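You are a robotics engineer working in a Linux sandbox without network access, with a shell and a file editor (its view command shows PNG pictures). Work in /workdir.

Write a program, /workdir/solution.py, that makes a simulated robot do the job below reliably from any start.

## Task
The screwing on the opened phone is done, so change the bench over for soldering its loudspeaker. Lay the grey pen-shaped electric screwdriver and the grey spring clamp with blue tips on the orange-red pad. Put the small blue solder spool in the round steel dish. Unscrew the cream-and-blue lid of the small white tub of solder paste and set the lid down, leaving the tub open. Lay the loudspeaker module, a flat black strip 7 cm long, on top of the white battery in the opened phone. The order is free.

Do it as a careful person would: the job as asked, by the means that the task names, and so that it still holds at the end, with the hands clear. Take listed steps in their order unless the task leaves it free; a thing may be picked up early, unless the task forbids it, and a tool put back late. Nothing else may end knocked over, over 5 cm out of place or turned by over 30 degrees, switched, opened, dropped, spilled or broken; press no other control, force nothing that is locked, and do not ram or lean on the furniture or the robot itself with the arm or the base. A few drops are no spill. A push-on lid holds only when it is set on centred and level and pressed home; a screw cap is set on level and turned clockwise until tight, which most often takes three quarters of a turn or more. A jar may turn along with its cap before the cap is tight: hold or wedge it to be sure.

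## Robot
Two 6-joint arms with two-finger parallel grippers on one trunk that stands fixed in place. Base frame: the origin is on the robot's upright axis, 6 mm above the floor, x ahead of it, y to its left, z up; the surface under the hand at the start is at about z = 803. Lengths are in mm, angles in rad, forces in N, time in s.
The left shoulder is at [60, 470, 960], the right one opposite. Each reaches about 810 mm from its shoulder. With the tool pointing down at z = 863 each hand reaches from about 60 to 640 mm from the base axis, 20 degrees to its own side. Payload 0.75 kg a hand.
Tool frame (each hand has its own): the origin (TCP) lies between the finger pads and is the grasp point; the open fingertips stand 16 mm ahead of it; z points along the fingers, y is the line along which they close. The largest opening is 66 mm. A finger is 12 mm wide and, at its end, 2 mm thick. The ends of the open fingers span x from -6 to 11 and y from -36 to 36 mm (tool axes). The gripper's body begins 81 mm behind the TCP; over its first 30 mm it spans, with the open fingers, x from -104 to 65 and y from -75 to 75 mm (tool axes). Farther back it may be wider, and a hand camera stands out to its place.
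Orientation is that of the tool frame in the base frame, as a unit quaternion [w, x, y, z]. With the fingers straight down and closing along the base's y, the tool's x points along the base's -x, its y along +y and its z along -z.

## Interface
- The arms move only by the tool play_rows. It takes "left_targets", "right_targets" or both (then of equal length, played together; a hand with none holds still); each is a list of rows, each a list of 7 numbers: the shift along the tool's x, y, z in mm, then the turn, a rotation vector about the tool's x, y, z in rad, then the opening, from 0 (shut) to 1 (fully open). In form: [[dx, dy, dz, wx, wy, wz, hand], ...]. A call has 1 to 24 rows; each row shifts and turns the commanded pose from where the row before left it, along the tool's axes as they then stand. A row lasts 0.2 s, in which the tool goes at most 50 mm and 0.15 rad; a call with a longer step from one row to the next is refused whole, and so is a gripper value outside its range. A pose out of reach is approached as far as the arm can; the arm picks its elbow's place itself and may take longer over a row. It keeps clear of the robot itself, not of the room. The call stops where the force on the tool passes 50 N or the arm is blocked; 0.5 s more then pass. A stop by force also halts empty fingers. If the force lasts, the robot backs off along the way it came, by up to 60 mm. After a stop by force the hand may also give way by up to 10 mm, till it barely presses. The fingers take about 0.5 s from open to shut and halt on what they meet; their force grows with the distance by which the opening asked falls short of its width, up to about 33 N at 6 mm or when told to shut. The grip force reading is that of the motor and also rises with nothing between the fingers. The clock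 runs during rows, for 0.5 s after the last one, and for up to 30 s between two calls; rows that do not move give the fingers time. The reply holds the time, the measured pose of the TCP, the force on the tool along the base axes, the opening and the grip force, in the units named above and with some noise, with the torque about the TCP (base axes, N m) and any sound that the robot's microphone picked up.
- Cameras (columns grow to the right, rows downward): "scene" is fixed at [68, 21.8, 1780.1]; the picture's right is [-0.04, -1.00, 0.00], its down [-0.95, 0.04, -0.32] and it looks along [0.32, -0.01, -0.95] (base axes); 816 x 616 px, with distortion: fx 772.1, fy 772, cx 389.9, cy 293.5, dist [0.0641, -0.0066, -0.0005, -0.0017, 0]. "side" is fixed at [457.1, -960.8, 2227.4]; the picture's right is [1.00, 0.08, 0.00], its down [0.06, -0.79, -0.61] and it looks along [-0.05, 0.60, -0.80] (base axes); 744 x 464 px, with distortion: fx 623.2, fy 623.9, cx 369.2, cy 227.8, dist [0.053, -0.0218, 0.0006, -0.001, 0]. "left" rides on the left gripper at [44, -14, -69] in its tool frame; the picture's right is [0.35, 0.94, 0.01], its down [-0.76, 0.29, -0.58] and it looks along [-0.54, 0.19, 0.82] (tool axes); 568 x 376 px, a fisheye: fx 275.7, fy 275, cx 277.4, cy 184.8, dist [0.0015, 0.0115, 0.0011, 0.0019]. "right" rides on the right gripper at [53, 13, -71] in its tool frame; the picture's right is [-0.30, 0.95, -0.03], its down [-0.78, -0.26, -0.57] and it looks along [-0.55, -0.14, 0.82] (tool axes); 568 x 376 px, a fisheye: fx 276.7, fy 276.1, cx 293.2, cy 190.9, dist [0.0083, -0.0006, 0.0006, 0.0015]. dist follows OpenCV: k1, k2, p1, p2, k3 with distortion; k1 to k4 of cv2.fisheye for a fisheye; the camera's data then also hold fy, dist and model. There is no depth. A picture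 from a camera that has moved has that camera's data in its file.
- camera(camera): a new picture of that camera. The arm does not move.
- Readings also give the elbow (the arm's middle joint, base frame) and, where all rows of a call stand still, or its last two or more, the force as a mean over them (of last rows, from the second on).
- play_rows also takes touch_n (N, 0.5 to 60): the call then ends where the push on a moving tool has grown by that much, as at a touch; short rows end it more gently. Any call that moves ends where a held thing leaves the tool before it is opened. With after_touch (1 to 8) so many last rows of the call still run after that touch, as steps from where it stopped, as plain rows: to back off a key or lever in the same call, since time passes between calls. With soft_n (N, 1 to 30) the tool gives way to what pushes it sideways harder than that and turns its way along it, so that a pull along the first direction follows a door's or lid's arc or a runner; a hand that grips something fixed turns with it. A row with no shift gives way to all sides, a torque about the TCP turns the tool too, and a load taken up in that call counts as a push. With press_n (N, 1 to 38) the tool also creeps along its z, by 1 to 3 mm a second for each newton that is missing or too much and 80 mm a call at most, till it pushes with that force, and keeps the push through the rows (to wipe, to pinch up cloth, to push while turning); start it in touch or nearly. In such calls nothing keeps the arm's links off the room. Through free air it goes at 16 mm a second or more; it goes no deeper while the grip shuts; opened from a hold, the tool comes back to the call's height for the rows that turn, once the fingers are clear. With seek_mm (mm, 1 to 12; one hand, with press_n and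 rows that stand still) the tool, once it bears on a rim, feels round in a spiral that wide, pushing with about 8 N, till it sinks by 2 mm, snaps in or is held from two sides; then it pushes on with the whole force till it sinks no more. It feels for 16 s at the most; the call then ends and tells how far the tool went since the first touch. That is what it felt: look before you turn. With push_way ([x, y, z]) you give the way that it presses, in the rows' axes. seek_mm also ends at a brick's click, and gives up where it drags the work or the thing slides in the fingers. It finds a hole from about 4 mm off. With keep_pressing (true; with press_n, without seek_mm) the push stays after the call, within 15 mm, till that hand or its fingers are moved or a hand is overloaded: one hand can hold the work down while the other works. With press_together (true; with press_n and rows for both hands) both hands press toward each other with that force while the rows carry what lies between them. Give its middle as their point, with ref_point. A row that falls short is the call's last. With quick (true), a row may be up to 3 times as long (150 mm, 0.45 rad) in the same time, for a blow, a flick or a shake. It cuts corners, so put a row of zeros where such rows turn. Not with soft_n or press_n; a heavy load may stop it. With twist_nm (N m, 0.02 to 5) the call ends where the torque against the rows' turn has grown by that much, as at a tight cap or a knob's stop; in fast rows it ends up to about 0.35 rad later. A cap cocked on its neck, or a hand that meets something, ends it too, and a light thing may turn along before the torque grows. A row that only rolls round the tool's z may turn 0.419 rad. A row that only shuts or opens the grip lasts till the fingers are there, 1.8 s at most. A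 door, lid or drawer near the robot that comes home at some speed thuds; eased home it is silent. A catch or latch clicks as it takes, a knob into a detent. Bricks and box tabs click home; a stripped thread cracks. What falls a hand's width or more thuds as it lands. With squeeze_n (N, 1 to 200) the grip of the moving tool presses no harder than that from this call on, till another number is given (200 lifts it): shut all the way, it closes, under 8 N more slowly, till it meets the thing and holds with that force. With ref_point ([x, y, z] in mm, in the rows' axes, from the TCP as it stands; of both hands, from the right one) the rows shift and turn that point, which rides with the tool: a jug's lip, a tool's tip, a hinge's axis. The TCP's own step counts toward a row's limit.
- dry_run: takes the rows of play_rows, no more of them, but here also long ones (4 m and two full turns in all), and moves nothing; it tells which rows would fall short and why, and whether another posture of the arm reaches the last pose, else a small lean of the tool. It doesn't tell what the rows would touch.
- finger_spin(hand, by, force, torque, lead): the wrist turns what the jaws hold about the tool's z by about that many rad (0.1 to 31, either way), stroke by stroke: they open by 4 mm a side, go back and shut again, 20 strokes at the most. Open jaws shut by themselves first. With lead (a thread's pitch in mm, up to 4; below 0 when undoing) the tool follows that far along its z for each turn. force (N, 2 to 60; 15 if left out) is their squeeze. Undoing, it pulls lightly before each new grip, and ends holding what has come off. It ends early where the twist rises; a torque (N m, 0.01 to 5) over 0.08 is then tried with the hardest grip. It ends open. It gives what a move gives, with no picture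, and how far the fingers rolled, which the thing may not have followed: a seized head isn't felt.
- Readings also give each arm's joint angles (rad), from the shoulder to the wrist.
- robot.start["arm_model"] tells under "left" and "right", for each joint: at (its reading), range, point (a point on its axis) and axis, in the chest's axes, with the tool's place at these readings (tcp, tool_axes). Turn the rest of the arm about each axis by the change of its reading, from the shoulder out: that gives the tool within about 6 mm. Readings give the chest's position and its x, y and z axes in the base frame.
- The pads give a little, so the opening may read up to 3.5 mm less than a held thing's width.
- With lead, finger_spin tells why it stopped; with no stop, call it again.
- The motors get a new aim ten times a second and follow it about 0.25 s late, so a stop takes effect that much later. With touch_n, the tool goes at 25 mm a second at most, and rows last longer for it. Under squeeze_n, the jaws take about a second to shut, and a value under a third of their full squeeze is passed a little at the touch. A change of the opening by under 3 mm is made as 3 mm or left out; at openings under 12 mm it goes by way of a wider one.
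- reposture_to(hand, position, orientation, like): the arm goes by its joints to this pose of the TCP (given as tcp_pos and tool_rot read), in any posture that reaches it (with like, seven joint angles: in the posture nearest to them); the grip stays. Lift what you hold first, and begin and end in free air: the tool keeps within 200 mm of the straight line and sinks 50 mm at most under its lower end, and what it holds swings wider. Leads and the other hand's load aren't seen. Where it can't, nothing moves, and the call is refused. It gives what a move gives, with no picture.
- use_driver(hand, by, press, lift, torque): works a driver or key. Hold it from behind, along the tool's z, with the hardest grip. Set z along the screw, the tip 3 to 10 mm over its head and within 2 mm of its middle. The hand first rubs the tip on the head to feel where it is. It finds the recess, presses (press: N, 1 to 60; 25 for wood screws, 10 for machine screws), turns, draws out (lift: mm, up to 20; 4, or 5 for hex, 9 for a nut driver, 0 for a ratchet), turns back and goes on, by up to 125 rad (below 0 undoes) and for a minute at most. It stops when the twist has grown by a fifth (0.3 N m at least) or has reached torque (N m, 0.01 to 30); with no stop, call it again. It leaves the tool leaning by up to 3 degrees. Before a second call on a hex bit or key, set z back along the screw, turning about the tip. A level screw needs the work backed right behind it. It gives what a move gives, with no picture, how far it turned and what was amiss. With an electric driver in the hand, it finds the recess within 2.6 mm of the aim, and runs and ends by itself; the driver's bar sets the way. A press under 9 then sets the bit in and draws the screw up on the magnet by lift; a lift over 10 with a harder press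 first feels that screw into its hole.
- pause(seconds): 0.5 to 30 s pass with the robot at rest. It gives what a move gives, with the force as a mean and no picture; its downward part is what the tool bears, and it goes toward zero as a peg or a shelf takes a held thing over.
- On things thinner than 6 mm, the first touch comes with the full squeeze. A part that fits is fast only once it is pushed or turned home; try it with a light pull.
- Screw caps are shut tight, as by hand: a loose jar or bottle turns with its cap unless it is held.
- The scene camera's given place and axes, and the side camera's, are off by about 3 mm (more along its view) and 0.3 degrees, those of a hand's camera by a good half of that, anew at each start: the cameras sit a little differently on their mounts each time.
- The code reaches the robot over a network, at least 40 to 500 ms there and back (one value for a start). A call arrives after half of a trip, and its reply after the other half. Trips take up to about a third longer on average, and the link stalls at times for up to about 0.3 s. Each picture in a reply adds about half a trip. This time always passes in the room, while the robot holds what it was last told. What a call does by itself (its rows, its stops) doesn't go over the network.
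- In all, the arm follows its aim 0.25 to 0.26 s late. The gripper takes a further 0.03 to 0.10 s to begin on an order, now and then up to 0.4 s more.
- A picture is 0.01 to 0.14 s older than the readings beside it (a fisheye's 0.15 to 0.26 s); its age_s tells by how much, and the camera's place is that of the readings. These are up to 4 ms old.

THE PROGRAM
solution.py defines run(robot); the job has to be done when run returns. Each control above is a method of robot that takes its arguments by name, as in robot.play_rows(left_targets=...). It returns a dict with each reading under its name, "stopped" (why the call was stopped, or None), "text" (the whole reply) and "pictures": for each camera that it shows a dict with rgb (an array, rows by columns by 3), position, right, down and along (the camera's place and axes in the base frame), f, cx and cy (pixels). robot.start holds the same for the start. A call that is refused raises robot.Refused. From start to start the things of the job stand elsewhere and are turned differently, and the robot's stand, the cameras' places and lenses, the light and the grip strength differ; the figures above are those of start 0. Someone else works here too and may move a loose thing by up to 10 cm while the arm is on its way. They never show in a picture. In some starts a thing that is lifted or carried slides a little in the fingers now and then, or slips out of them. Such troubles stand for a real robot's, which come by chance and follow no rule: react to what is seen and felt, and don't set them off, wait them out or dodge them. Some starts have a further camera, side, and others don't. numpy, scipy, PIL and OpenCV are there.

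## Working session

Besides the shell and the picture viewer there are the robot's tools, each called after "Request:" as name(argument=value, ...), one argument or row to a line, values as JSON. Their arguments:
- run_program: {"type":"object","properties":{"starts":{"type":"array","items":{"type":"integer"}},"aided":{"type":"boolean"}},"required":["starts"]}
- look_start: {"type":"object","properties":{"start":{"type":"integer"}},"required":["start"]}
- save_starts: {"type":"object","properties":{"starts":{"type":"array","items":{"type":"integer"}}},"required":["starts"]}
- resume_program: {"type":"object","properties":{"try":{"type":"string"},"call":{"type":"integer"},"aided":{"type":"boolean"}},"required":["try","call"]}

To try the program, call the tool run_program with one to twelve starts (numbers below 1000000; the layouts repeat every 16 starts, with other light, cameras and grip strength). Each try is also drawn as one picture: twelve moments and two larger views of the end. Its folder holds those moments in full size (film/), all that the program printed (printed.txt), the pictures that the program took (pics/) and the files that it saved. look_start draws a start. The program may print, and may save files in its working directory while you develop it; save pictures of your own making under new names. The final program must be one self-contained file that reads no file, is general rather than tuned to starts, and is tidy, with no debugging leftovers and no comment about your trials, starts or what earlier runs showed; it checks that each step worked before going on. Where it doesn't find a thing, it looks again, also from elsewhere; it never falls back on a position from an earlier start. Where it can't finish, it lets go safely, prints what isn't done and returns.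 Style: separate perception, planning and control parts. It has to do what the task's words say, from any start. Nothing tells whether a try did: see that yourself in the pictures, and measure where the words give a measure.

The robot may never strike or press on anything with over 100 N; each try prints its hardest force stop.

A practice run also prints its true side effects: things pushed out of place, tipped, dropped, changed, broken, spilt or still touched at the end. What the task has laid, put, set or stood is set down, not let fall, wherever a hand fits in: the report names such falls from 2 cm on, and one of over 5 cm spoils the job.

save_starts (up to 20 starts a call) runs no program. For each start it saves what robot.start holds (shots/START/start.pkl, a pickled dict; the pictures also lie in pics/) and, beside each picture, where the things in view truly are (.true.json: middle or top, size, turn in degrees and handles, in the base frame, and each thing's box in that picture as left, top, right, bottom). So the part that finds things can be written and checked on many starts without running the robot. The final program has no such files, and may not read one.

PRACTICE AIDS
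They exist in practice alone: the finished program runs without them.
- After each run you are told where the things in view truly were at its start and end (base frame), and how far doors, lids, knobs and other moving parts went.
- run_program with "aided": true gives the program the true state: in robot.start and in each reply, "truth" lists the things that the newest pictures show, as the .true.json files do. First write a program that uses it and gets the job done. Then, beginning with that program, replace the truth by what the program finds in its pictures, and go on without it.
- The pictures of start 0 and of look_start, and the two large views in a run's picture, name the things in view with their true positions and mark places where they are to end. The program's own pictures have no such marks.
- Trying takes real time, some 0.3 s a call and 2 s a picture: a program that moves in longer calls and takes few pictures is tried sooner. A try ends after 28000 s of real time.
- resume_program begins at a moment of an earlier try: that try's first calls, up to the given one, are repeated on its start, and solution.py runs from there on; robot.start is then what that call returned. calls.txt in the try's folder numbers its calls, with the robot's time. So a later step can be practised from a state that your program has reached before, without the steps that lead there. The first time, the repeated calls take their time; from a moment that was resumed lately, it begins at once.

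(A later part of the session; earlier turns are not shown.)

```bash
cd /workdir && cat src/a_geometry.py src/b_views.py src/c_calibration.py
```

```text
"""Change a phone-repair bench over from screwing to soldering.

The parts, in order: geometry, perception, planning, control and the job.
Lengths are in mm and angles in rad. Poses are 4 x 4 matrices in the base frame.
"""
import itertools
from contextlib import suppress
from dataclasses import dataclass, replace
from functools import cached_property, partial

import cv2
import numpy as np
from scipy import ndimage, sparse
from scipy.optimize import least_squares, minimize
from scipy.sparse.csgraph import dijkstra
from scipy.spatial.transform import Rotation

HANDS = ("left", "right")
SIDE = {"left": 1, "right": -1}


class Trouble(Exception):
    """A step did not work, or cannot be done as things stand."""


class NoWay(Trouble):
    """An arm has no free way to a pose."""


class NoRoom(Trouble):
    """No hand fits in where it would have to take a thing or to set it down."""


# =============================================================================
# Geometry: poses and the arms' kinematics
# =============================================================================

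X, Y, Z = 0, 1, 2
UP = np.array([0.0, 0.0, 1.0])
UPPER_ARM = np.array([59.55, 0.0, 300.0])
FOREARM = 300.0
WRIST_TO_TCP = 199.7
FULL_OPENING = 66.0
FINGERTIP = np.array([2.5, 0.0, 16.0])  # midway between the fingers' ends, in tool axes
FINGER_HALF_WIDTH = 6.0
# Inside the joints' ranges, and away from a straight elbow and a straight wrist.
JOINT_LOW = np.array([-2.9, -1.7, 0.40, -2.85, 0.28, -2.88])
JOINT_HIGH = np.array([2.9, 1.16, 3.0, 2.85, 2.1, 2.88])


def spin(axis, angle):
    """Poses that turn about a coordinate axis."""
    angle = np.asarray(angle, float)
    pose = np.zeros(angle.shape + (4, 4))
    i, j = (axis + 1) % 3, (axis + 2) % 3
    pose[..., axis, axis] = pose[..., 3, 3] = 1
    pose[..., i, i] = pose[..., j, j] = np.cos(angle)
    pose[..., j, i], pose[..., i, j] = np.sin(angle), -np.sin(angle)
    return pose


def shift(offset):
    """Poses that only shift."""
    offset = np.asarray(offset, float)
    pose = np.tile(np.eye(4), offset.shape[:-1] + (1, 1))
    pose[..., :3, 3] = offset
    return pose


def turned_about(places, yaws):
    """Poses at each of some places with each of some headings."""
    return (shift(places)[:, None] @ spin(Z, yaws)).reshape(-1, 4, 4)


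def from_step(step):
    """Poses from six numbers: a shift and a rotation vector."""
    step = np.asarray(step, float)
    pose = shift(step[..., :3])
    pose[..., :3, :3] = Rotation.from_rotvec(step[..., 3:]).as_matrix()
    return pose


def step_between(first, second):
    """The shift and rotation vector, in the first pose's axes, that lead to the second."""
    pose = np.linalg.inv(first) @ second
    return np.concatenate([place_of(pose), Rotation.from_matrix(pose[..., :3, :3]).as_rotvec()], -1)


def place_of(pose):
    return pose[..., :3, 3]


def yaw_of(pose):
    return np.arctan2(pose[..., 1, 0], pose[..., 0, 0])


def apply(pose, points):
    """Points given in one pose's axes, in the frame of that pose."""
    return np.asarray(points, float) @ pose[:3, :3].T + place_of(pose)


def norm(vectors):
    return np.linalg.norm(vectors, axis=-1)


def hand_pose(tips, yaw, pitch=0.0, lean=0.0):
    """The tool pose that has the fingertips at a point.

    The hand's camera looks toward yaw. Pitch tips the fingers that way and lean to the side.
    """
    return shift(tips) @ spin(Z, yaw) @ spin(X, lean) @ spin(Y, np.pi - pitch) @ shift(-FINGERTIP)


def tips_of(pose):
    return place_of(pose @ shift(FINGERTIP))


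def shoulder_of(hand):
    return np.array([60.0, 470.0 * SIDE[hand], 960.0])


def arm_frames(hand, joints):
    """The forearm's and the wrist link's frames (at the wrist, x outward) and the tool pose."""
    waist, shoulder, elbow, twist, bend, roll = np.moveaxis(np.asarray(joints, float), -1, 0)
    way = -SIDE[hand]
    forearm = (shift(shoulder_of(hand)) @ spin(Z, way * waist) @ spin(Y, shoulder) @ shift(UPPER_ARM)
               @ spin(Y, elbow - np.pi / 2) @ shift([FOREARM, 0, 0]) @ spin(X, way * twist))
    wrist = forearm @ spin(Y, bend)
    return forearm, wrist, wrist @ spin(X, way * roll) @ (shift([WRIST_TO_TCP, 0, 0]) @ spin(Y, np.pi / 2))


def tool_pose(hand, joints):
    return arm_frames(hand, joints)[2]


def joints_for(hand, pose):
    """Joint angles for tool poses. A pose out of reach gives a straight elbow."""
    way = -SIDE[hand]
    wrist = place_of(pose) - WRIST_TO_TCP * pose[..., :3, Z] - shoulder_of(hand)
    heading = np.arctan2(wrist[..., Y], wrist[..., X])
    rise = np.arctan2(wrist[..., Z], norm(wrist[..., :2]))
    span, upper = norm(wrist), norm(UPPER_ARM)
    upper_rise = rise + np.arccos(np.clip((upper**2 + span**2 - FOREARM**2) / (2 * upper * span), -1, 1))
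    fore_rise = rise - np.arccos(np.clip((FOREARM**2 + span**2 - upper**2) / (2 * FOREARM * span), -1, 1))
    shoulder = np.arctan2(UPPER_ARM[Z], UPPER_ARM[X]) - upper_rise
    rest = spin(Y, fore_rise) @ spin(Z, -heading) @ pose @ spin(Y, -np.pi / 2)
    return np.stack([way * heading, shoulder, np.pi / 2 - fore_rise - shoulder,
                     way * np.arctan2(rest[..., 1, 0], -rest[..., 2, 0]),
                     np.arccos(np.clip(rest[..., 0, 0], -1, 1)),
                     way * np.arctan2(rest[..., 0, 1], rest[..., 0, 2])], -1)


def within_range(joints):
    return np.all((joints > JOINT_LOW) & (joints < JOINT_HIGH), -1)
# =============================================================================
# Perception: pictures and their geometry
# =============================================================================

# Corners of one finger in tool axes, with y counted outward from its pad.
FINGER_CORNERS = np.array([(7.8, 0.5, 16), (-2.1, 0.5, 16), (7.8, 2.3, 16), (-2.1, 2.3, 16),
                           (20.5, 7.1, -45), (-24.7, 7.1, -45), (20.5, 27.8, -45), (-24.7, 27.8, -45),
                           (20.5, 7.1, -70), (-24.7, 7.1, -70)])
# Stretches of its outline as the hand's camera sees it: two corners, and shares of the way between them.
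FINGER_OUTLINE = ((6, 2, 0.45, 0.95), (0, 1, 0.25, 0.75), (1, 5, 0.05, 0.55))
FISHEYE_FIELD = 1.02


def finger_corners(opening):
    return [(FINGER_CORNERS + [0, opening / 2, 0]) * [1, side, 1] for side in (1, -1)]


@dataclass(eq=False)
class View:
    """One picture. The camera's pose has x to the picture's right, y down and z along the view."""
    camera: str
    rgb: np.ndarray
    lens: dict
    given: np.ndarray  # the camera's pose as it was reported
    pose: np.ndarray  # and as it is best known
    valid: np.ndarray  # 1 where the picture shows the bench and nothing in front of it
    joints: np.ndarray = None  # as read, if the camera rides on a hand
    opening: float = 0.0

    @classmethod
    def of(cls, camera, picture, joints=None, opening=0.0):
        pose = shift(picture["position"])
        left, _, right = np.linalg.svd(np.transpose([picture[axis] for axis in ("right", "down", "along")]))
        pose[:3, :3] = left @ right
        lens = {"fisheye": picture.get("model") == "fisheye",
                "focal": np.array([picture["f"], picture.get("fy", picture["f"])]),
                "centre": np.array([picture["cx"], picture["cy"]]),
                "dist": np.r_[picture.get("dist", []), np.zeros(5)][:5]}
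        rgb = np.ascontiguousarray(picture["rgb"], np.uint8)
        off_axis = norm((np.indices(rgb.shape[1::-1]).T - lens["centre"]) / lens["focal"])
        valid = np.ascontiguousarray(off_axis < (FISHEYE_FIELD if lens["fisheye"] else np.inf), np.uint8)
        return cls(camera, rgb, lens, pose, pose, valid, joints, opening)

    def pixels_of(self, local):
        """Pixels of points given in the camera's axes."""
        k1, k2, k3, k4, k5 = self.lens["dist"]
        if self.lens["fisheye"]:
            across = np.hypot(local[..., X], local[..., Y]) + 1e-9
            angle = np.arctan2(across, local[..., Z])
            square = np.minimum(angle**2, 1.5)
            bent = angle * (1 + square * (k1 + square * (k2 + square * (k3 + square * k4))))
            plane = local[..., :2] * (bent / across)[..., None]
        else:
            x, y = np.moveaxis(local[..., :2] / np.maximum(local[..., Z:], 1), -1, 0)
            square = np.minimum(x * x + y * y, 2)
            gain = 1 + square * (k1 + square * (k2 + square * k5))
            plane = np.stack([x * gain + 2 * k3 * x * y + k4 * (square + 2 * x * x),
                              y * gain + 2 * k4 * x * y + k3 * (square + 2 * y * y)], -1)
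        return plane * self.lens["focal"] + self.lens["centre"]

    def project(self, points):
        return self.pixels_of((points - place_of(self.pose)) @ self.pose[:3, :3])

    def pixel_size(self, point):
        return norm(point - place_of(self.pose)) / self.lens["focal"][0]

    def hide(self, corners, border=None):
        """Mask what a convex body covers, given by its corners in the camera's axes."""
        edges = np.linspace(corners[:, None], corners[None], 7).reshape(-1, 3)
        hull = cv2.convexHull(np.clip(self.pixels_of(edges), -3000, 3000).astype(np.int32))
        cv2.fillConvexPoly(self.valid, hull, 0)
        cv2.polylines(self.valid, [hull], True, 0, border or (12 if self.lens["fisheye"] else 3))

    def without(self, corners):
        """The same view with a convex body masked, given by its corners in the base frame."""
        view = replace(self, valid=self.valid.copy())
        view.shades = self.shades
        view.hide(apply(np.linalg.inv(self.pose), corners), 1)
        return view

    def hide_balls(self, centres, radii):
        for pixel, radius in zip(self.project(centres), radii / self.pixel_size(centres)):
            cv2.circle(self.valid, np.clip(pixel, -3000, 3000).astype(int), int(radius) + 2, 0, -1)

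    def blur_for(self, grid):
        """The blur, in pixels, that keeps a level grid's samples from missing anything."""
        return 0.4 * norm(grid[0, 1] - grid[0, 0]) / self.pixel_size(grid[::8, ::8]).min()

    @cached_property
    def shades(self):
        """Lightness, redness and blueness as logarithms, without the camera's colour cast."""
        red, green, blue = np.moveaxis(np.log(blurred(self.rgb, 0.6) + 8), -1, 0)
        shades = np.stack([(red + green + blue) / 3, red - green, blue - green], -1)
        pale = shades[(shades[..., 0] > 4.9) & (self.rgb.max(-1) < 252) & (norm(shades[..., 1:]) < 0.25)]
        if len(pale) > 200:
            shades[..., 1:] -= np.median(pale[pale[:, 0] >= np.median(pale[:, 0]), 1:], 0)
        return shades


def blurred(image, width):
    return cv2.GaussianBlur(image.astype(np.float32), (0, 0), width)


def sample(image, pixels):
    """An image's values at an array of pixels; zero outside it."""
    if not pixels.size:
        return np.zeros(pixels.shape[:-1] + image.shape[2:], image.dtype)
    grid = pixels.astype(np.float32).reshape(-1, pixels.shape[-2], 2)
    return cv2.remap(image, grid, None, cv2.INTER_LINEAR).reshape(pixels.shape[:-1] + image.shape[2:])


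def level_grid(low, high, height, cell):
    """Points of a level rectangle, indexed by x and then y."""
    xs, ys = np.meshgrid(np.arange(low[X], high[X], cell), np.arange(low[Y], high[Y], cell), indexing="ij")
    return np.stack([xs, ys, np.full_like(xs, height)], -1)
# =============================================================================
# Perception: where the cameras and hands truly are, from landmarks on the bench
# =============================================================================

BENCH_AREA = ((190.0, -560.0), (780.0, 560.0))
TINY = 1e-5  # the step for numerical slopes
USUAL_RELIEF = 8.0  # how high things stand on the bench, on average
PATCH = 10  # half the width of a landmark's patch, in cells
# The likely size of each unknown error.
ARM_ERRORS = np.array([0.015, 0.015, 0.015, 0.05, 0.05, 0.05,  # the joints' offsets
                       0.01, 0.01, 0.01, 0.01,  # their sag under the arm's weight
                       0.4, 0.4, 0.4, 0.003, 0.003, 0.003])  # the camera's mount
FIXED_CAMERA_ERRORS = np.array([2.5, 2.5, 5, 0.004, 0.004, 0.004])
SINGLE_VIEW_ERRORS = np.array([0.4, 0.4, 0.4, 0.002, 0.002, 0.002])


def well_seen(view, points):
    """Which points a view shows from not too flat an angle."""
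    rays = place_of(view.pose) - points
    return (sample(view.valid, view.project(points)) > 0) & (rays[..., Z] > 0.55 * norm(rays))


def landmarks_of(view, height):
    """Points of a level, spread evenly over a view's picture."""
    grid = level_grid(*BENCH_AREA, height, 3.0)
    points = grid[well_seen(view, grid)]
    if not len(points):
        return points
    squares = view.project(points) / 14
    order = np.argsort(norm(squares - np.round(squares)))
    return points[order][np.unique(np.round(squares[order]), axis=0, return_index=True)[1]]


def texture(view, grid):
    """The fine detail of a view from above, and where a whole patch of it is seen."""
    pixels = view.project(grid)
    colours = np.log(sample(blurred(view.rgb, view.blur_for(grid)), pixels) + 12)
    seen = sample(view.valid, pixels).astype(np.float32)
    mean = blurred(colours * seen[..., None], 3.5) / (blurred(seen, 3.5)[..., None] + 1e-6)
    return blurred((colours - mean) * seen[..., None], 0.8), cv2.blur(seen, (2 * PATCH + 1,) * 2) > 0.9


def match_patch(patch, window):
    """A patch's offset from a window's middle and how unsure that is, in cells; or None."""
    fit = cv2.matchTemplate(window, patch, cv2.TM_CCORR_NORMED)
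    a, b = np.unravel_index(fit.argmax(), fit.shape)
    if fit[a, b] < 0.62 or min(a, b) == 0 or max(a, b) == len(fit) - 1:
        return None
    top = fit[a - 1:a + 2, b - 1:b + 2].astype(float)
    skew = (top[0, 0] + top[2, 2] - top[0, 2] - top[2, 0]) / 4
    bend = -np.array([[top[:, 1] @ [1, -2, 1], skew], [skew, top[1] @ [1, -2, 1]]])
    sharpness = np.linalg.eigvalsh(bend)[0]
    if sharpness < 0.035:
        return None
    peak = [a, b] + np.linalg.solve(bend, [top[2, 1] - top[0, 1], top[1, 2] - top[1, 0]]) / 2
    return peak - len(fit) // 2, 0.1 + 0.3 * np.sqrt(abs(1 - top[1, 1]) / sharpness)


def match_views(view, other, landmarks, height, coarseness, reach):
    """Find a view's landmarks in another, within reach cells of where a level puts them.

    A row holds the landmark's number, its ray in each camera's axes, the doubt in mm and the contrast.
    """
    rays = landmarks - place_of(view.pose)
    points = landmarks + rays * (height - landmarks[:, Z:]) / rays[:, Z:]
    shared = np.flatnonzero(well_seen(other, points))
    if len(shared) < 12:
        return np.zeros((0, 9))
    area, border = points[shared], PATCH + reach + 1
    cell = np.percentile(np.maximum(view.pixel_size(area), other.pixel_size(area)), 40)
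    cell *= coarseness * (1.1 if other.camera in HANDS else 0.7)
    grid = level_grid(area.min(0) - (border + 2) * cell, area.max(0) + (border + 2) * cell, height, cell)
    (one, one_whole), (two, two_whole) = texture(view, grid), texture(other, grid)
    rows = []
    for number, (i, j) in zip(shared, np.round((area - grid[0, 0])[:, :2] / cell).astype(int)):
        patch = one[i - PATCH:i + PATCH + 1, j - PATCH:j + PATCH + 1]
        found = one_whole[i, j] and two_whole[i, j] and match_patch(
            patch, two[i - border:i + border + 1, j - border:j + border + 1])
        if found:
            one_whole[i - 5:i + 6, j - 5:j + 6] = False
            rows.append([number, *points[number], *(points[number] + cell * np.r_[found[0], 0]),
                         cell * found[1], patch.std()])
    rows = np.reshape(rows, (-1, 9))
    rows[:, 1:4] = apply(np.linalg.inv(view.pose), rows[:, 1:4])
    rows[:, 4:7] = apply(np.linalg.inv(other.pose), rows[:, 4:7])
    return rows


def level_hits(poses, rays, heights):
    """Where rays, each from its camera pose, come to a height."""
    ways = np.einsum("nij,nj->ni", poses[:, :3, :3], rays)
    return (place_of(poses) + ways * ((heights - poses[:, Z, 3]) / ways[:, Z])[:, None])[:, :2]


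def lowest_level(heights, guess):
    """The lowest height at which many points lie."""
    levels = guess + np.arange(-40, 40, 0.1)
    crowd = np.exp(-0.5 * (heights - levels[:, None])**2).sum(1)
    return levels[np.argmax((crowd >= 0.4 * crowd.max()) & (crowd == ndimage.maximum_filter1d(crowd, 61)))]


def finger_shift(views, mount):
    """How far a hand's camera sits from its given place, from the outline of the open fingers."""
    grey = np.mean([np.log(view.rgb.mean(-1) + 8) for view in views], 0).astype(np.float32)

    def outline(moved):
        pixels, normals = [], []
        for side, corners in zip((1, -1), finger_corners(np.mean([view.opening for view in views]))):
            for a, b, start, end in FINGER_OUTLINE:
                points = corners[a] + np.linspace(start, end, 8)[:, None] * (corners[b] - corners[a])
                pixels.append(views[0].pixels_of(apply(np.linalg.inv(mount), points - moved)))
                along = np.gradient(pixels[-1], axis=0)
                normals.append(along[:, ::-1] * [-side, side] / norm(along)[:, None])
        return np.vstack(pixels), np.vstack(normals)

    moved, across = np.zeros(3), np.arange(-14, 14.1, 0.25)
    for _ in range(3):
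        pixels, normals = outline(moved)
        rise = ndimage.gaussian_filter1d(sample(grey, pixels[:, None] + across[:, None] * normals[:, None]), 3, order=1)
        edges = pixels + across[rise.argmax(1), None] * normals
        moved = least_squares(lambda by: np.r_[((outline(by)[0] - edges) * normals).sum(1), by / 6], moved, loss="soft_l1").x
    return moved


def overhangs(hand, joints):
    """How far out from the shoulder the hand's weight and the elbow are."""
    weight = place_of(tool_pose(hand, joints) @ shift(-140 * UP)) - shoulder_of(hand)
    return norm(weight[..., :2]), UPPER_ARM[X] * np.cos(joints[..., 1]) + UPPER_ARM[Z] * np.sin(joints[..., 1])


def joint_errors(hand, joints, errors):
    """By how much the true joint angles differ from the read ones."""
    forearm, wrist, tool = arm_frames(hand, joints)
    reach, elbow = overhangs(hand, joints)
    hanging = np.cross(tool[..., :3, Z], -UP)
    loads = np.stack([reach / 400 - 1, (reach - elbow) / 300 - 1, -SIDE[hand] * (hanging * forearm[..., :3, X]).sum(-1),
                      (hanging * wrist[..., :3, Y]).sum(-1)], -1)
    return errors[:6] + (loads * errors[6:10]) @ np.eye(6)[1:5]


class Bundle:
    """All sightings of landmarks as flat arrays. Each has two rays, which should meet at its height."""

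    def __init__(self, views, landmarks, matches):
        self.views = views
        self.firsts = dict(zip(landmarks, np.cumsum([0, *map(len, landmarks.values())])))
        self.heights = np.concatenate([points[:, Z] for points in landmarks.values()])
        self.rows = np.vstack([*matches.values()])
        self.marks = np.concatenate([self.firsts[pair[0]] + rows[:, 0] for pair, rows in matches.items()]).astype(int)
        self.pairs = np.repeat([[*map(views.index, pair)] for pair in matches], [*map(len, matches.values())], 0)
        self.doubts = self.rows[:, 7]
        self.plain = np.bincount(self.marks, self.rows[:, 8] < 0.06, len(self.heights)) > 0

    def gaps(self, step=np.zeros(13)):
        """How far the rays lie apart, after a step in both cameras' poses and in the height."""
        poses, heights = np.array([view.pose for view in self.views]), self.heights[self.marks] + step[12]
        return (level_hits((poses @ from_step(step[:6]))[self.pairs[:, 0]], self.rows[:, 1:4], heights)
                - level_hits((poses @ from_step(step[6:12]))[self.pairs[:, 1]], self.rows[:, 4:7], heights))

    def equations(self, tolerance):
        """Normal equations in the views' poses, the bench's height and the landmarks' heights."""
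        gaps, allowed = self.gaps(), tolerance * self.doubts[:, None]
        weights = 1 / (1 + (norm(gaps)[:, None] / allowed / 2)**2) / allowed
        slopes = np.stack([(self.gaps(step) - gaps) * weights / TINY for step in TINY * np.eye(13)], -1)
        size = 6 * len(self.views) + 1
        columns = np.repeat(np.c_[(6 * self.pairs[..., None] + np.arange(6)).reshape(-1, 12), size + self.marks], 2, 0)
        jacobian = sparse.csr_matrix((slopes.ravel(), columns.ravel(), np.arange(0, columns.size + 1, 13)),
                                     (gaps.size, size + len(self.heights)))
        return jacobian.T @ jacobian, -jacobian.T @ (gaps * weights).ravel()


class Calibration:
    """The true poses of cameras and hands, and the bench's height, fitted to all views so far."""

    def __init__(self):
        self.height = None
        self.views, self.mounts = [], {}
        self.matches = {}  # by pair of views
        self.landmarks = {}  # by view
        self.likely = {hand: ARM_ERRORS for hand in HANDS}  # by camera and by view, as are the errors
        self.errors = {hand: 0 * ARM_ERRORS for hand in HANDS}
        self.agreeing = np.zeros(0)  # by view, how many of its sightings fit

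    def true_joints(self, hand, read):
        return read + joint_errors(hand, read, self.errors[hand])

    def read_joints(self, hand, true):
        return true - joint_errors(hand, true - self.errors[hand][:6], self.errors[hand])

    def pose_of(self, view, shared, own):
        if view.camera not in HANDS:
            return view.given @ from_step(shared)
        tool = tool_pose(view.camera, view.joints + joint_errors(view.camera, view.joints, shared))
        return tool @ shift(FINGERTIP) @ from_step(shared[10:] + own) @ shift(-FINGERTIP) @ self.mounts[view.camera]

    def enter(self, view):
        """Give a view its pose, as far as that is known without looking at it."""
        self.views.append(view)
        for key, likely in ((view.camera, FIXED_CAMERA_ERRORS), (view, SINGLE_VIEW_ERRORS)):
            self.likely.setdefault(key, likely)
            self.errors.setdefault(key, 0 * likely)
        if view.camera in HANDS:
            self.find_mount(view.camera)
            for corners in finger_corners(view.opening):
                view.hide(apply(np.linalg.inv(self.mounts[view.camera]), corners))
        view.pose = self.pose_of(view, self.errors[view.camera], self.errors[view])

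    def find_mount(self, hand):
        views = [view for view in self.views if view.camera == hand]
        given = np.array([np.linalg.inv(tool_pose(hand, view.joints)) @ view.given for view in views])
        mount = given[0] @ from_step(step_between(given[0], given).mean(0))
        for view in views:
            view.joints = joints_for(hand, view.given @ np.linalg.inv(mount))
        wide = [view for view in views if view.opening > FULL_OPENING - 1]
        self.mounts[hand] = shift(finger_shift(wide, mount)) @ mount if wide else mount

    def tie(self, view):
        """Match a hand's view with the earlier ones that share most with it, and fit everything anew."""
        landmarks = landmarks_of(view, self.height + 5)
        if len(landmarks) < 12:
            return
        fixed = {other.camera: other for other in self.views[::-1] if other.camera not in HANDS}
        moving = sorted(self.landmarks, key=lambda other: -np.sum(
            well_seen(other, landmarks) * np.minimum(view.pixel_size(landmarks) / other.pixel_size(landmarks), 1)))
        earlier = sum(other.camera == view.camera for other in moving)
        for coarseness, reach in ((2, 26), (2, 10), (1, 5))[(earlier > 0) + (earlier > 2):]:
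            landmarks = self.landmarks[view] = landmarks_of(view, self.height + 5)
            for other in [*fixed.values(), *moving[:4]]:
                rows = np.vstack([match_views(view, other, landmarks, self.height + above, coarseness, reach)
                                  for above in ((0, 11) if coarseness == 1 else (5,))])
                rows = rows[np.argsort(rows[:, 7])]
                self.matches[view, other] = rows[np.unique(rows[:, 0], return_index=True)[1]]
            self.adjust([coarseness * reach, reach, 3, 2, 1.5, 1.5, 1.5, 1.5])

    def place_views(self, errors):
        """Take all errors from one vector, and set the views' poses by them."""
        self.errors = dict(zip(self.errors, np.split(errors, np.cumsum([*map(len, self.errors.values())]))))
        for view in self.views:
            view.pose = self.pose_of(view, self.errors[view.camera], self.errors[view])

    def pose_slopes(self):
        """How each view's pose changes with each of the errors."""
        rows = []
        for view in self.views:
            errors = np.r_[self.errors[view.camera], self.errors[view]]
            poses = np.array([self.pose_of(view, each[:-6], each[-6:]) for each in errors + TINY * np.eye(len(errors))])
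            slopes = step_between(view.pose, poses).T / TINY
            blocks = {view.camera: slopes[:, :-6], view: slopes[:, -6:]}
            rows.append([blocks.get(key, np.zeros((6, len(each)))) for key, each in self.errors.items()])
        return np.block(rows)

    def adjust(self, tolerances):
        """Bundle adjustment: Gauss-Newton steps in the errors, the bench's height and the landmarks' heights."""
        bundle = Bundle(self.views, self.landmarks, self.matches)
        if len(bundle.rows) < 10:
            return
        likely, errors = np.concatenate([*self.likely.values(), [30]]), np.concatenate([*self.errors.values()])
        self.place_views(errors)
        chain = sparse.block_diag([self.pose_slopes(), [[1]]]).toarray()
        size = len(chain)
        over_bench = sparse.hstack([sparse.csr_matrix((len(bundle.heights), size - 1)),
                                    -np.ones((len(bundle.heights), 1)), sparse.eye(len(bundle.heights))])
        former_height = self.height
        for tolerance in tolerances:
            normal, pull = bundle.equations(tolerance)
            bare = bundle.plain & (normal.diagonal()[size:] * tolerance**2 > 1)
            weights = (15.0 * len(self.landmarks))**-2 / np.hypot(1, (bundle.heights - self.height) / 60)
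            if tolerance < 2 and bare.sum() > 40:
                self.height = lowest_level(bundle.heights[bare], former_height)
                weights += 3 * bare * np.clip(1 - ((bundle.heights - self.height) / 2.5)**2, 0, 1)**2
            normal = (normal + over_bench.T @ sparse.diags(weights) @ over_bench).tocsr()
            pull -= over_bench.T @ (weights * (bundle.heights - self.height))
            link, inverse = normal[:size, size:], sparse.diags(1 / normal.diagonal()[size:])
            reduced = (normal[:size, :size] - link @ inverse @ link.T).toarray()
            step = np.linalg.solve(chain.T @ reduced @ chain + np.diag(likely**-2),
                                   chain.T @ (pull[:size] - link @ inverse @ pull[size:]) - np.r_[errors, 0] / likely**2)
            bundle.heights += inverse @ (pull[size:] - link.T @ (chain @ step))
            self.height, errors = self.height + step[-1], errors + step[:-1]
            self.place_views(errors)
        for view, landmarks in self.landmarks.items():
            landmarks[:, Z] = bundle.heights[bundle.firsts[view]:][:len(landmarks)]
        self.agreeing = np.bincount(bundle.pairs[:, 0], norm(bundle.gaps()) < 2 * bundle.doubts, len(self.views))


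def rough_height(fixed, moving):
    """The level at which the hands' views agree best with a fixed view."""
    def agreement(view, height):
        rows = match_views(view, fixed, landmarks_of(view, height), height, 2, 26)
        if len(rows) < 5:
            return 0, 0
        fit, inliers = cv2.estimateAffinePartial2D(*(apply(each.pose, rays)[:, :2].astype(np.float32) for each, rays in (
            (view, rows[:, 1:4]), (fixed, rows[:, 4:7]))), ransacReprojThreshold=6)
        near, far = view.pose[Z, 3] - height, fixed.pose[Z, 3] - height
        ratio = norm(fit[:, 0])
        return inliers.sum(), height + (1 - ratio) / (1 / near - ratio / far)

    votes = np.array([agreement(view, height) for view in moving for height in range(680, 860, 30)])
    if votes[:, 0].max() < 12:
        raise Trouble("the hands' cameras and the scene camera show nothing in common")
    return np.average(votes[:, 1], weights=votes[:, 0]**2) - USUAL_RELIEF
```

```bash
cd /workdir && cat src/d_things.py
```

```text
# =============================================================================
# Perception: the things of the job, found by their outlines and colours
# =============================================================================

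# Ranges of lightness, redness and blueness, as View.shades gives them.
COLOURS = {"black": ((0, 3.9), (-0.5, 0.3), (-0.3, 1.2)),
           "charcoal": ((0, 4.9), (-0.14, 0.06), (-0.12, 0.2)),
           "slate": ((3.7, 5), (-0.12, 0.01), (-0.07, 0.12)),
           "grey": ((4.5, 6), (-0.12, 0.06), (-0.12, 0.14)),
           "white": ((4.9, 6), (-0.1, 0.1), (-0.15, 0.12)),
           "cream": ((4.9, 6), (-0.05, 0.15), (-0.35, 0)),
           "yellow": ((4.9, 6), (-0.05, 0.2), (-1.2, -0.15)),
           "orange": ((4.4, 6), (0.42, 1.2), (-1, -0.06)),
           "green": ((4.2, 6), (-2, -0.35), (-0.9, -0.15)),
           "cyan": ((4.2, 6), (-2, -0.15), (-0.02, 0.6)),
           "blue": ((4.1, 6), (-1, 0.1), (0.3, 2)),
           "wood": ((3.7, 5.3), (0.03, 0.6), (-0.3, 0.25))}
EVEN_COLOURS = ("slate",)  # of matt faces, which are equally light all over
SHADE_WEIGHTS = np.array([1, 2.5, 1.5], np.float32)
FOUND = 0.5  # the least score of a thing that is really there
SURE = 0.56  # a score that needs no second look


def likeness(shades, colour, lightness=None):
    """From 1 for shades within a colour's ranges down to 0 for those well outside, or not of a given lightness."""
    if colour.startswith("not "):
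        return 1 - likeness(shades, colour[4:], lightness)
    if lightness is not None:
        return likeness(shades, colour) * (np.abs(shades[..., 0] - lightness) < 0.17)
    low, high = np.transpose(COLOURS[colour]).astype(np.float32)
    outside = np.maximum(np.maximum(low - shades, shades - high), 0)
    return np.maximum(1 - outside @ np.array([2, 10, 8], np.float32), 0)


def disc(radius, height, x=0, y=0, slope=0.0, arc=(0, 2 * np.pi)):
    angles = np.linspace(*arc, 33)
    return np.c_[x + radius * np.cos(angles) * np.cos(slope), y + radius * np.sin(angles),
                 height + radius * np.cos(angles) * np.sin(slope)]


def polygon(height, *corners):
    return np.c_[corners, np.full(len(corners), float(height))]


def mirrored(height, *corners):
    return polygon(height, *corners, *((x, -y) for x, y in corners[::-1]))


def lid_faces(height):
    return [("cream", disc(19.2, height)), ("yellow", disc(15.5, height)),
            ("cyan", disc(15.5, height, arc=(0.43, np.pi - 0.43)))]


class Kind:
    """How a thing of usual size looks from above, as coloured faces that are painted in turn."""

    def __init__(self, name, faces, headings=range(0, 360, 4), size_spread=0.02, beside=None, usual=None):
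        self.name, self.faces, self.headings, self.size_spread = name, faces, headings, size_spread
        self.usual, self.looks = usual or self, []  # the same thing on its usual face, and on any
        self.usual.looks.append(self)
        corners = np.vstack([outline for _, outline in faces])
        self.low, self.high = corners.min(0) * [1, 1, 0], corners.max(0)
        self.radius = norm(corners[:, :2]).max()
        self.is_round = np.isclose(self.radius, self.high[X])
        edges = []
        for _, outline in faces:
            ring = np.vstack([outline, outline[:1]])
            lengths = np.r_[0, np.cumsum(norm(np.diff(ring, axis=0)))]
            at = np.arange(0.6, lengths[-1], self.radius / 24)
            edges.append([np.transpose([np.interp(at + on, lengths, values) for values in ring.T]) for on in (0, 0.01)])
        self.edges, ahead = np.concatenate(edges, 1)
        self.tangents = (ahead - self.edges) / 0.01
        self.level = np.median(self.edges[:, Z])
        spots = {colour: [] for colour in [*dict(faces), beside] if colour}
        for spot in np.random.default_rng(0).uniform(self.low - 8, self.high + 8, (1500, 3)):
            depths = np.array([cv2.pointPolygonTest(outline[:, :2].astype(np.float32), spot[:2], True) for _, outline in faces])
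            if depths.max() > 0 and np.abs(depths).min() > 0.8:
                colour, outline = faces[np.flatnonzero(depths > 0)[-1]]
                spots.get(colour, []).append([*spot[:2], outline[:, Z].mean()])
            elif beside and -8 < depths.max() < -4:
                spots[beside].append([*spot[:2], 0])
        self.spots = {colour: np.array(points) for colour, points in spots.items()}


PAD = Kind("pad", [("cyan", polygon(10, (-142, 208), (95, 235), (100, 150), (-96, 152), (-88, -152), (-109, -153))),
                   ("orange", polygon(16, (-91, 146), (94, 143), (93, -140), (-81, -152)))], range(-40, 41, 2))
MICROSCOPE = Kind("microscope", [(colour, disc(radius, 478, 0, y, 0.55))
                                 for colour, radius in (("charcoal", 17.5), (None, 11.7)) for y in (-33.3, 33.3)], range(-40, 41, 4))
DRIVER = Kind("screwdriver", [("grey", mirrored(9.5, (-72, 5), (-68, 7.5), (-58, 9.3), (58.5, 9.3))),
                              ("charcoal", mirrored(9.5, (58.5, 8.7), (75.5, 8.7))),
                              ("charcoal", mirrored(18, (-11.5, 1.5), (-8.5, 4), (18, 4), (21, 1.5)))], range(0, 360, 3))
CLAMP = Kind("clamp", [("grey", polygon(11, (-45.5, 14.3 * side), (20, 6.7 * side), (20, 4 * side), (-45.5, 11.6 * side)))
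                       for side in (1, -1)]
             + [("grey", disc(6.3, 12)), ("blue", mirrored(11, (20.5, 9.2), (35.5, 7.8)))], size_spread=0.08)
CLAMP_ON_EDGE = Kind("clamp", [("grey", np.array([(-45.5, 5.5, 27), (20, 5.5, 17), (20, -5.5, 17), (-45.5, -5.5, 27)])),
                               ("blue", mirrored(18, (20.5, 6), (35.5, 6)))], size_spread=0.08, usual=CLAMP)
SPEAKER = Kind("loudspeaker", [("slate", polygon(3.5, (-36, 6), (4.5, 9.5), (15, 7.3), (35.5, 6.8), (35.5, -2.5),
                                                    (22, -9.3), (-34, -3.3)))], beside="not slate")
PHONE = Kind("phone", [(None, mirrored(11, (-71, 32), (-64, 40), (93, 40), (100, 32))),
                       ("white", polygon(10, (-42, 35), (42, 35), (42, 24), (24, 22), (22, 9.5), (1, 9.5), (1, -22),
                                         (42, -23), (42, -35), (-42, -35))),
                       ("charcoal", polygon(10, (42, 24), (24, 22), (22, 9.5), (1, 9.5), (1, -22), (42, -23))),
                       ("green", polygon(10, (-5, 35), (20, 35), (20, 18), (14, 11), (1, 11), (-5, 18)))])
SPOOL = Kind("spool", [("blue", disc(16.7, 28)), ("black", disc(7.2, 28))], [0], size_spread=0.06)
DISH = Kind("dish", [("grey", disc(47.5, 20)), ("grey", disc(36, 2))], [0], size_spread=0.06)
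OPEN_TUB = Kind("open tub", [("white", disc(17.5, 18)), (None, disc(15, 18))], [0])
TUB_FOOT = Kind("underside of the tub", [("not white", disc(16.7, 0))])
TUB = Kind("tub", lid_faces(21.5), range(0, 360, 15))
LID = Kind("lid", lid_faces(7.5), range(0, 360, 15))


@dataclass
class Thing:
    """A thing of some kind as it lies: its foot's place, its heading and its size against the usual."""
    kind: Kind
    place: np.ndarray
    yaw: float
    scale: float
    score: float = 0.0

    @property
    def pose(self):
        return shift(self.place) @ spin(Z, self.yaw)

    def at(self, points):
        """Points of the kind's model, in the base frame."""
        return apply(self.pose, np.asarray(points) * self.scale)

    def own(self, points):
        """Points of the base frame, in the kind's model."""
        return apply(np.linalg.inv(self.pose), points) / self.scale

    def is_over(self, points, border=0.0):
        """Which points lie within the thing's circle or rectangle and a border round it."""
        own = self.own(points)[..., :2]
        if self.kind.is_round:
            return norm(own) < self.kind.radius + border
        return np.all((own > self.kind.low[:2] - border) & (own < self.kind.high[:2] + border), -1)

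    def covers(self, point, face=0):
        hull = cv2.convexHull(self.kind.faces[face][1][:, :2].astype(np.float32))
        return cv2.pointPolygonTest(hull, self.own(point)[:2], False) > 0


def outline_steps(view, thing, span):
    """The change of shade across and along a thing's edges, over twice a span in mm, and which are seen."""
    along = max(span, view.pixel_size(thing.place)) / thing.scale * thing.kind.tangents
    across = np.cross(along, UP)
    pixels = view.project(thing.at(thing.kind.edges + np.array([across, -across, along, -along])))
    shades = sample(view.shades, pixels) * SHADE_WEIGHTS
    return norm(shades[0] - shades[1]), norm(shades[2] - shades[3]), sample(view.valid, pixels).all(0)


def seen_share(view, thing):
    return well_seen(view, thing.at(thing.kind.edges)).mean()


def score_in(view, thing):
    """From 0 to 1, how well a view bears out a thing's edges and colours."""
    across, along, seen = outline_steps(view, thing, 1.0)
    edges = np.sum(seen * (across**2 - along**2) / (across**2 + along**2 + 0.12**2)) / max(seen.sum(), 0.8 * len(seen))
    colours, lightness = [], None
    for colour, spots in thing.kind.spots.items():
        pixels = view.project(thing.at(spots))
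        shades = sample(view.shades, pixels)[sample(view.valid, pixels) > 0]
        if colour in EVEN_COLOURS and len(shades):
            lightness = np.median(shades[:, 0])
        colours.append((likeness(shades, colour, lightness).sum() + 0.5) / (len(shades) + 1))
    return max(edges, 0) * np.sqrt(np.mean(colours) * np.min(colours))


def fit_thing(views, thing, scale, spans):
    """Shift, turn, raise and size a thing until its edges lie on those in the views."""
    units = np.array([1, 1, 0.5, 1 / thing.kind.radius, 1 / thing.kind.radius])
    weights = [outline_steps(view, thing, 4.0)[2] / view.pixel_size(thing.place)**2 for view in views]

    def moved(step):
        step = step * units
        return replace(thing, place=thing.place + step[:3], yaw=thing.yaw + step[3], scale=thing.scale + step[4])

    def cost(step, span):
        trial = moved(step)
        strength = np.log1p(np.array([outline_steps(view, trial, span)[0] for view in views]) / 0.15)
        unusual = step[Z]**2 + ((trial.scale / scale - 1) / thing.kind.size_spread)**2
        return 0.004 * unusual - np.sum(strength * weights) / (np.sum(weights) + 1e-6)

    step = np.zeros(5)
    for span in spans:
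        step = minimize(cost, step, (span,), "Nelder-Mead", options={
            "initial_simplex": step + span * np.eye(6, 5), "xatol": 0.05, "fatol": 1e-3, "maxfev": 200}).x
    best = moved(step)
    return replace(best, score=score_in(views[0], best))


def tub_offset(view, frame, scale):
    """How far a held tub is from a frame at its foot, across the line of sight of a view from below."""
    view = replace(view, pose=np.linalg.inv(frame) @ view.pose)
    offsets = np.array([(0, y, z) for y, z in itertools.product(np.arange(-8, 8.1, 0.5), repeat=2)])
    scores = np.array([score_in(view, Thing(TUB_FOOT, offset, 0, scale)) for offset in offsets])
    return frame[:3, :3] @ offsets[scores.argmax()] * (scores.max() > 0.4)


def evidence(view, grid, colours):
    """Maps over a level grid: two of the edges' direction, and one of the likeness to each colour."""
    pixels = view.project(grid)
    shades = sample(blurred(view.shades, view.blur_for(grid)), pixels)
    by_x, by_y = np.gradient(shades * SHADE_WEIGHTS, axis=(0, 1))
    xx, yy, xy = (by_x * by_x).sum(-1), (by_y * by_y).sum(-1), (by_x * by_y).sum(-1)
    strength = xx + yy + 0.07**2
    seen = cv2.erode(well_seen(view, grid).astype(np.uint8), None)
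    return [seen * (xx - yy) / strength, seen * 2 * xy / strength,
            *(np.where(seen, likeness(shades, colour), np.float32(0.6)) for colour in colours)]


def candidates(view, kind, scale, ground, area, count=4):
    """The likeliest few places and headings of a kind within an area, from one view."""
    cell = max(np.sqrt(kind.radius) / 4.5, 0.8 * view.pixel_size(np.r_[place_of(view.pose)[:2], ground + kind.level]))
    sizes = scale * (1 + kind.size_spread * np.array([-1, 0, 1] if kind.size_spread > 0.03 else [0]))
    half = int(sizes.max() * (kind.radius + 8) / cell) + 1
    grid = level_grid(np.array(area[0]) - half * cell, np.array(area[1]) + half * cell, ground + scale * kind.level, cell)
    maps = evidence(view, grid, kind.spots)

    def gathered(image, points, weights):
        kernel = np.zeros((2 * half + 1,) * 2, np.float32)
        np.add.at(kernel, tuple(np.round(points[:, :2] / cell + half).astype(int).T), weights / len(points))
        return cv2.matchTemplate(image, kernel, cv2.TM_CCORR)

    found = []
    for size, yaw in itertools.product(sizes, np.radians(kind.headings)):
        trial = Thing(kind, np.zeros(3), yaw, size)
        edges, twice = trial.at(kind.edges), 2 * (np.arctan2(kind.tangents[:, Y], kind.tangents[:, X]) + yaw)
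        scores = gathered(maps[0], edges, -np.cos(twice)) + gathered(maps[1], edges, -np.sin(twice))
        colours = [gathered(image, trial.at(spots), 1) for image, spots in zip(maps[2:], kind.spots.values())]
        scores *= np.mean(colours, 0) + np.min(colours, 0)
        for _ in range(2):
            i, j = np.unravel_index(scores.argmax(), scores.shape)
            found.append(replace(trial, place=np.r_[grid[i + half, j + half, :2], ground], score=scores[i, j] / 2))
            scores[max(i - half, 0):i + half, max(j - half, 0):j + half] = 0
    best = []
    for thing in sorted(found, key=lambda each: -each.score):
        if thing.score > 0.15 and all(norm(thing.place - other.place) > 12 or np.cos(thing.yaw - other.yaw) < 0.8 for other in best):
            best.append(thing)
    return best[:count]
```

```bash
cd /workdir && cat src/dd_bench.py
```

```text
# =============================================================================
# Perception: the bench as a whole
# =============================================================================

# The microscope as rounded boxes (low corner, high corner, radius), from the bench under its lens.
MICROSCOPE_PARTS = (((0, 0, 228), (0, 0, 370), 37),  # body
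                    ((-14, -14, 208), (14, 14, 230), 14),  # lens ring
                    ((-45, -9, 148), (-45, -9, 190), 4),  # needle of the hanging probe
                    ((-45, -9, 185), (-45, -9, 320), 8),  # its handle
                    ((-48, -60, 280), (250, -9, 335), 0),  # its holder and lead
                    ((-20, -54, 368), (42, 54, 425), 0),  # head
                    ((-55, -52, 410), (0, 52, 480), 0),  # eyepiece tubes
                    ((-82, -52, 445), (-30, 52, 495), 0),  # eyepieces
                    ((30, -30, 285), (280, 55, 385), 0))  # focus drive and boom
LENS_AHEAD = np.array([65.0, 0, 0])  # of the eyepieces
SCRATCH_CELLS = 40  # smaller marks on the wood are no things
USUAL_HEIGHT = 807.0  # of a bench whose things have their usual size


def around(place, reach):
    return place[:2] - reach, place[:2] + reach


class Bench:
    """Where things are on the bench, as far as the views show it."""

    def __init__(self, calibration, scene, hand_views):
        self.calibration, self.things, self.last_places = calibration, {}, {}
        for view in (scene, *hand_views):
            calibration.enter(view)
        calibration.height = rough_height(scene, hand_views)
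        self.front = None
        self.find_fixtures(scene)
        for view in hand_views:
            calibration.tie(view)

    @property
    def height(self):
        return self.calibration.height

    @property
    def scale(self):
        return self.height / USUAL_HEIGHT

    @property
    def views(self):
        """The views of the bench, newest first."""
        return [view for view in self.calibration.views[::-1]
                if view.camera not in HANDS or view in self.calibration.landmarks]

    def find_fixtures(self, view):
        for kind in (MICROSCOPE, PAD):
            if not self.locate(kind, [view], least=0.3):
                raise Trouble(f"the {kind.name} was not found")
            self.hide_microscope(view)
        self.things[MICROSCOPE].yaw = self.things[PAD].yaw
        self.front = front_edge(view, self.things[PAD])

    def hide_microscope(self, view):
        for low, high, radius in MICROSCOPE_PARTS:
            corners = list(itertools.product(*zip(LENS_AHEAD + low - 0.8 * radius, LENS_AHEAD + high + 0.8 * radius)))
            view.hide(apply(np.linalg.inv(view.pose), self.things[MICROSCOPE].at(corners)))

    def add(self, view):
        self.calibration.enter(view)
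        if view.camera in HANDS:
            self.calibration.tie(view)
        else:
            self.find_fixtures(view)
        return view

    def ground(self, kind, place):
        """The height of what a thing of this kind would rest on at a place."""
        supports = () if kind in (PAD, MICROSCOPE) else ((PAD, 1, 16), (PAD, 0, 10), (PHONE, 0, 10), (DISH, 1, 2))
        if kind.usual is SPEAKER and not self.things[PAD].covers(place - [20, 0, 0]):  # it fits under the mat's edge
            supports = supports[2:]
        tops = [top for support, face, top in supports
                if support is not kind and support in self.things and self.things[support].covers(place, face)]
        return self.height + self.scale * max(tops, default=0)

    def sightings(self, view, kind, level, area):
        """What may be a thing of this kind in one view, fitted to it."""
        grid = level_grid(area[0] - kind.radius, area[1] + kind.radius, level + self.scale * kind.level, 8.0)
        seen = np.clip(grid[well_seen(view, grid)][:, :2], *area)
        for thing in candidates(view, kind, self.scale, level, (seen.min(0), seen.max(0) + 4)) if len(seen) else ():
            yield self.fit([view], seated(view, thing, self.ground(kind, thing.place)))
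        known = self.things.get(kind.usual)
        if known and known.kind is kind and seen_share(view, known) > 0.7:
            yield self.fit([view], replace(known, place=np.r_[known.place[:2], self.ground(kind, known.place)]))

    def fit(self, views, thing, spans=(2.0, 0.7)):
        """A thing fitted to views, and scored by the part of it that can show."""
        cover = self.cover_of(thing)
        if cover is None:
            return fit_thing(views, thing, self.scale, spans)
        masked = [view.without(cover) for view in views]
        thing = fit_thing(masked, thing, self.scale, spans)
        whole, part = np.clip([seen_share(each[0], thing) for each in (views, masked)], 0.45, 0.8)
        return replace(thing, score=thing.score * whole / part)

    def cover_of(self, thing):
        """The corners of what the loudspeaker is lost in, if anything: the battery's dark patch or the mat's overhang."""
        for kind, face in ((PHONE, 2), (PAD, 0)) if thing.kind.usual is SPEAKER else ():
            if kind in self.things and (kind is PHONE) == (thing.place[Z] > self.height + 5):
                corners = self.things[kind].at(kind.faces[face][1])
                hulls = [cv2.convexHull(points[:, :2].astype(np.float32)) for points in (corners, thing.at(disc(46, 0)))]
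                size, shared = cv2.intersectConvexConvex(*hulls)
                if size > 0:
                    return polygon(corners[0, Z], *shared[:, 0])
        return None

    def borne_out(self, thing, views):
        """A thing fitted to the views that show it best, with their mean score."""
        showing = [view for view in views if seen_share(view, thing) > 0.7][:6]
        scores = np.array([self.fit([view], thing, (1.2,)).score for view in showing])
        best = np.argsort(-scores)[:3]
        good = [showing[index] for index in best if scores[index] > FOUND]
        fitted = self.fit(good, thing) if good else thing
        return replace(fitted, score=scores[best].mean() if showing else thing.score)

    def locate(self, kind, views, area=BENCH_AREA, least=FOUND):
        """Look for a thing in some views and note where it is. Gives None if they do not show it."""
        best = None
        expected = self.ground(kind, np.r_[np.mean(area, 0), 0]) if area is not BENCH_AREA else self.height
        for level, view, look in itertools.product((expected, 2 * self.height + 14 - expected), views, kind.looks):
            for thing in self.sightings(view, look, level, area):
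                if thing.score > 0.8 * least and self.is_possible(thing):
                    thing = self.borne_out(thing, views)
                    if thing.score > (best.score if best else least):
                        best = thing
            if best and best.score > least + 0.12:
                break
        if best:
            self.note(best)
        return best

    def note(self, thing):
        self.things[thing.kind.usual], self.last_places[thing.kind.usual] = thing, thing.place

    def is_under(self, points):
        """Which points are over the bench and not in front of it."""
        return apply(np.linalg.inv(self.front), points)[..., X] > 8

    def is_possible(self, thing):
        """Whether a sighting is on the bench, and not a part of the screwdriver that looks like the loudspeaker."""
        if thing.kind.usual is SPEAKER and DRIVER in self.things and self.things[DRIVER].covers(thing.place):
            return False
        return self.front is None or self.is_under(thing.place)

    def room(self, colour, level, area, leaving):
        """A function that tells how far points lie inside what is bare and of one colour, once a thing has left."""
        grid = level_grid(*area, level, 1.5)
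        bare, known = np.ones(grid.shape[:2], bool), np.zeros((2,) + grid.shape[:2], bool)
        for view in self.views:
            judged = known[int(view.camera in HANDS)]  # each cell by its newest fixed view and its newest moving one
            shades = blurred(sample(blurred(view.shades, view.blur_for(grid)), view.project(grid)), 0.7)
            steps = norm(np.concatenate(np.gradient(shades * SHADE_WEIGHTS, axis=(0, 1)), -1))
            new = ndimage.binary_erosion(well_seen(view, grid), iterations=2, border_value=1) & ~judged
            bare &= ~new | (likeness(shades, colour) > 0.3) & (steps < 0.14)
            judged |= new
        if colour == "wood":
            marks = ndimage.label(~bare)[0]
            bare |= np.bincount(marks.ravel())[marks] < SCRATCH_CELLS
        if abs(leaving.place[Z] - level) < 3:
            bare |= leaving.is_over(grid, 10)
        bare &= known.any(0) & self.is_under(grid)
        for kind, thing in self.things.items():
            if kind not in (PAD, MICROSCOPE, leaving.kind.usual):
                bare &= ~thing.is_over(grid)
        depth = 1.5 * ndimage.distance_transform_edt(np.pad(bare[1:-1, 1:-1], 1)).astype(np.float32)
        return lambda points: sample(depth, (points - grid[0, 0])[..., 1::-1] / 1.5)


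def front_edge(view, pad):
    """A pose on the bench's front edge, with x across it: the long straight line at which the red wood begins."""
    lines = pad.pose @ turned_about(np.outer(np.arange(-290, -225, 2), [pad.scale, 0, 0]),
                                    np.radians(np.arange(-6, 6, 0.25)))
    sides = np.array([[(x, y, 0, 1) for y in range(-300, 400, 10)] for x in (-4, 4)])
    pixels = view.project(np.einsum("lij,spj->slpi", lines, sides)[..., :3])
    outer, inner = sample(blurred(view.shades[..., 1], 1.0), pixels)
    return lines[np.sum(np.clip(inner - outer, -0.15, 0.15) * sample(view.valid, pixels).all(0), -1).argmax()]


def seated(view, thing, ground):
    """A thing moved along a view's line of sight until it rests at a height."""
    ray = thing.at(thing.kind.level * UP) - place_of(view.pose)
    return replace(thing, place=thing.place + ray * (ground - thing.place[Z]) / ray[Z])
```

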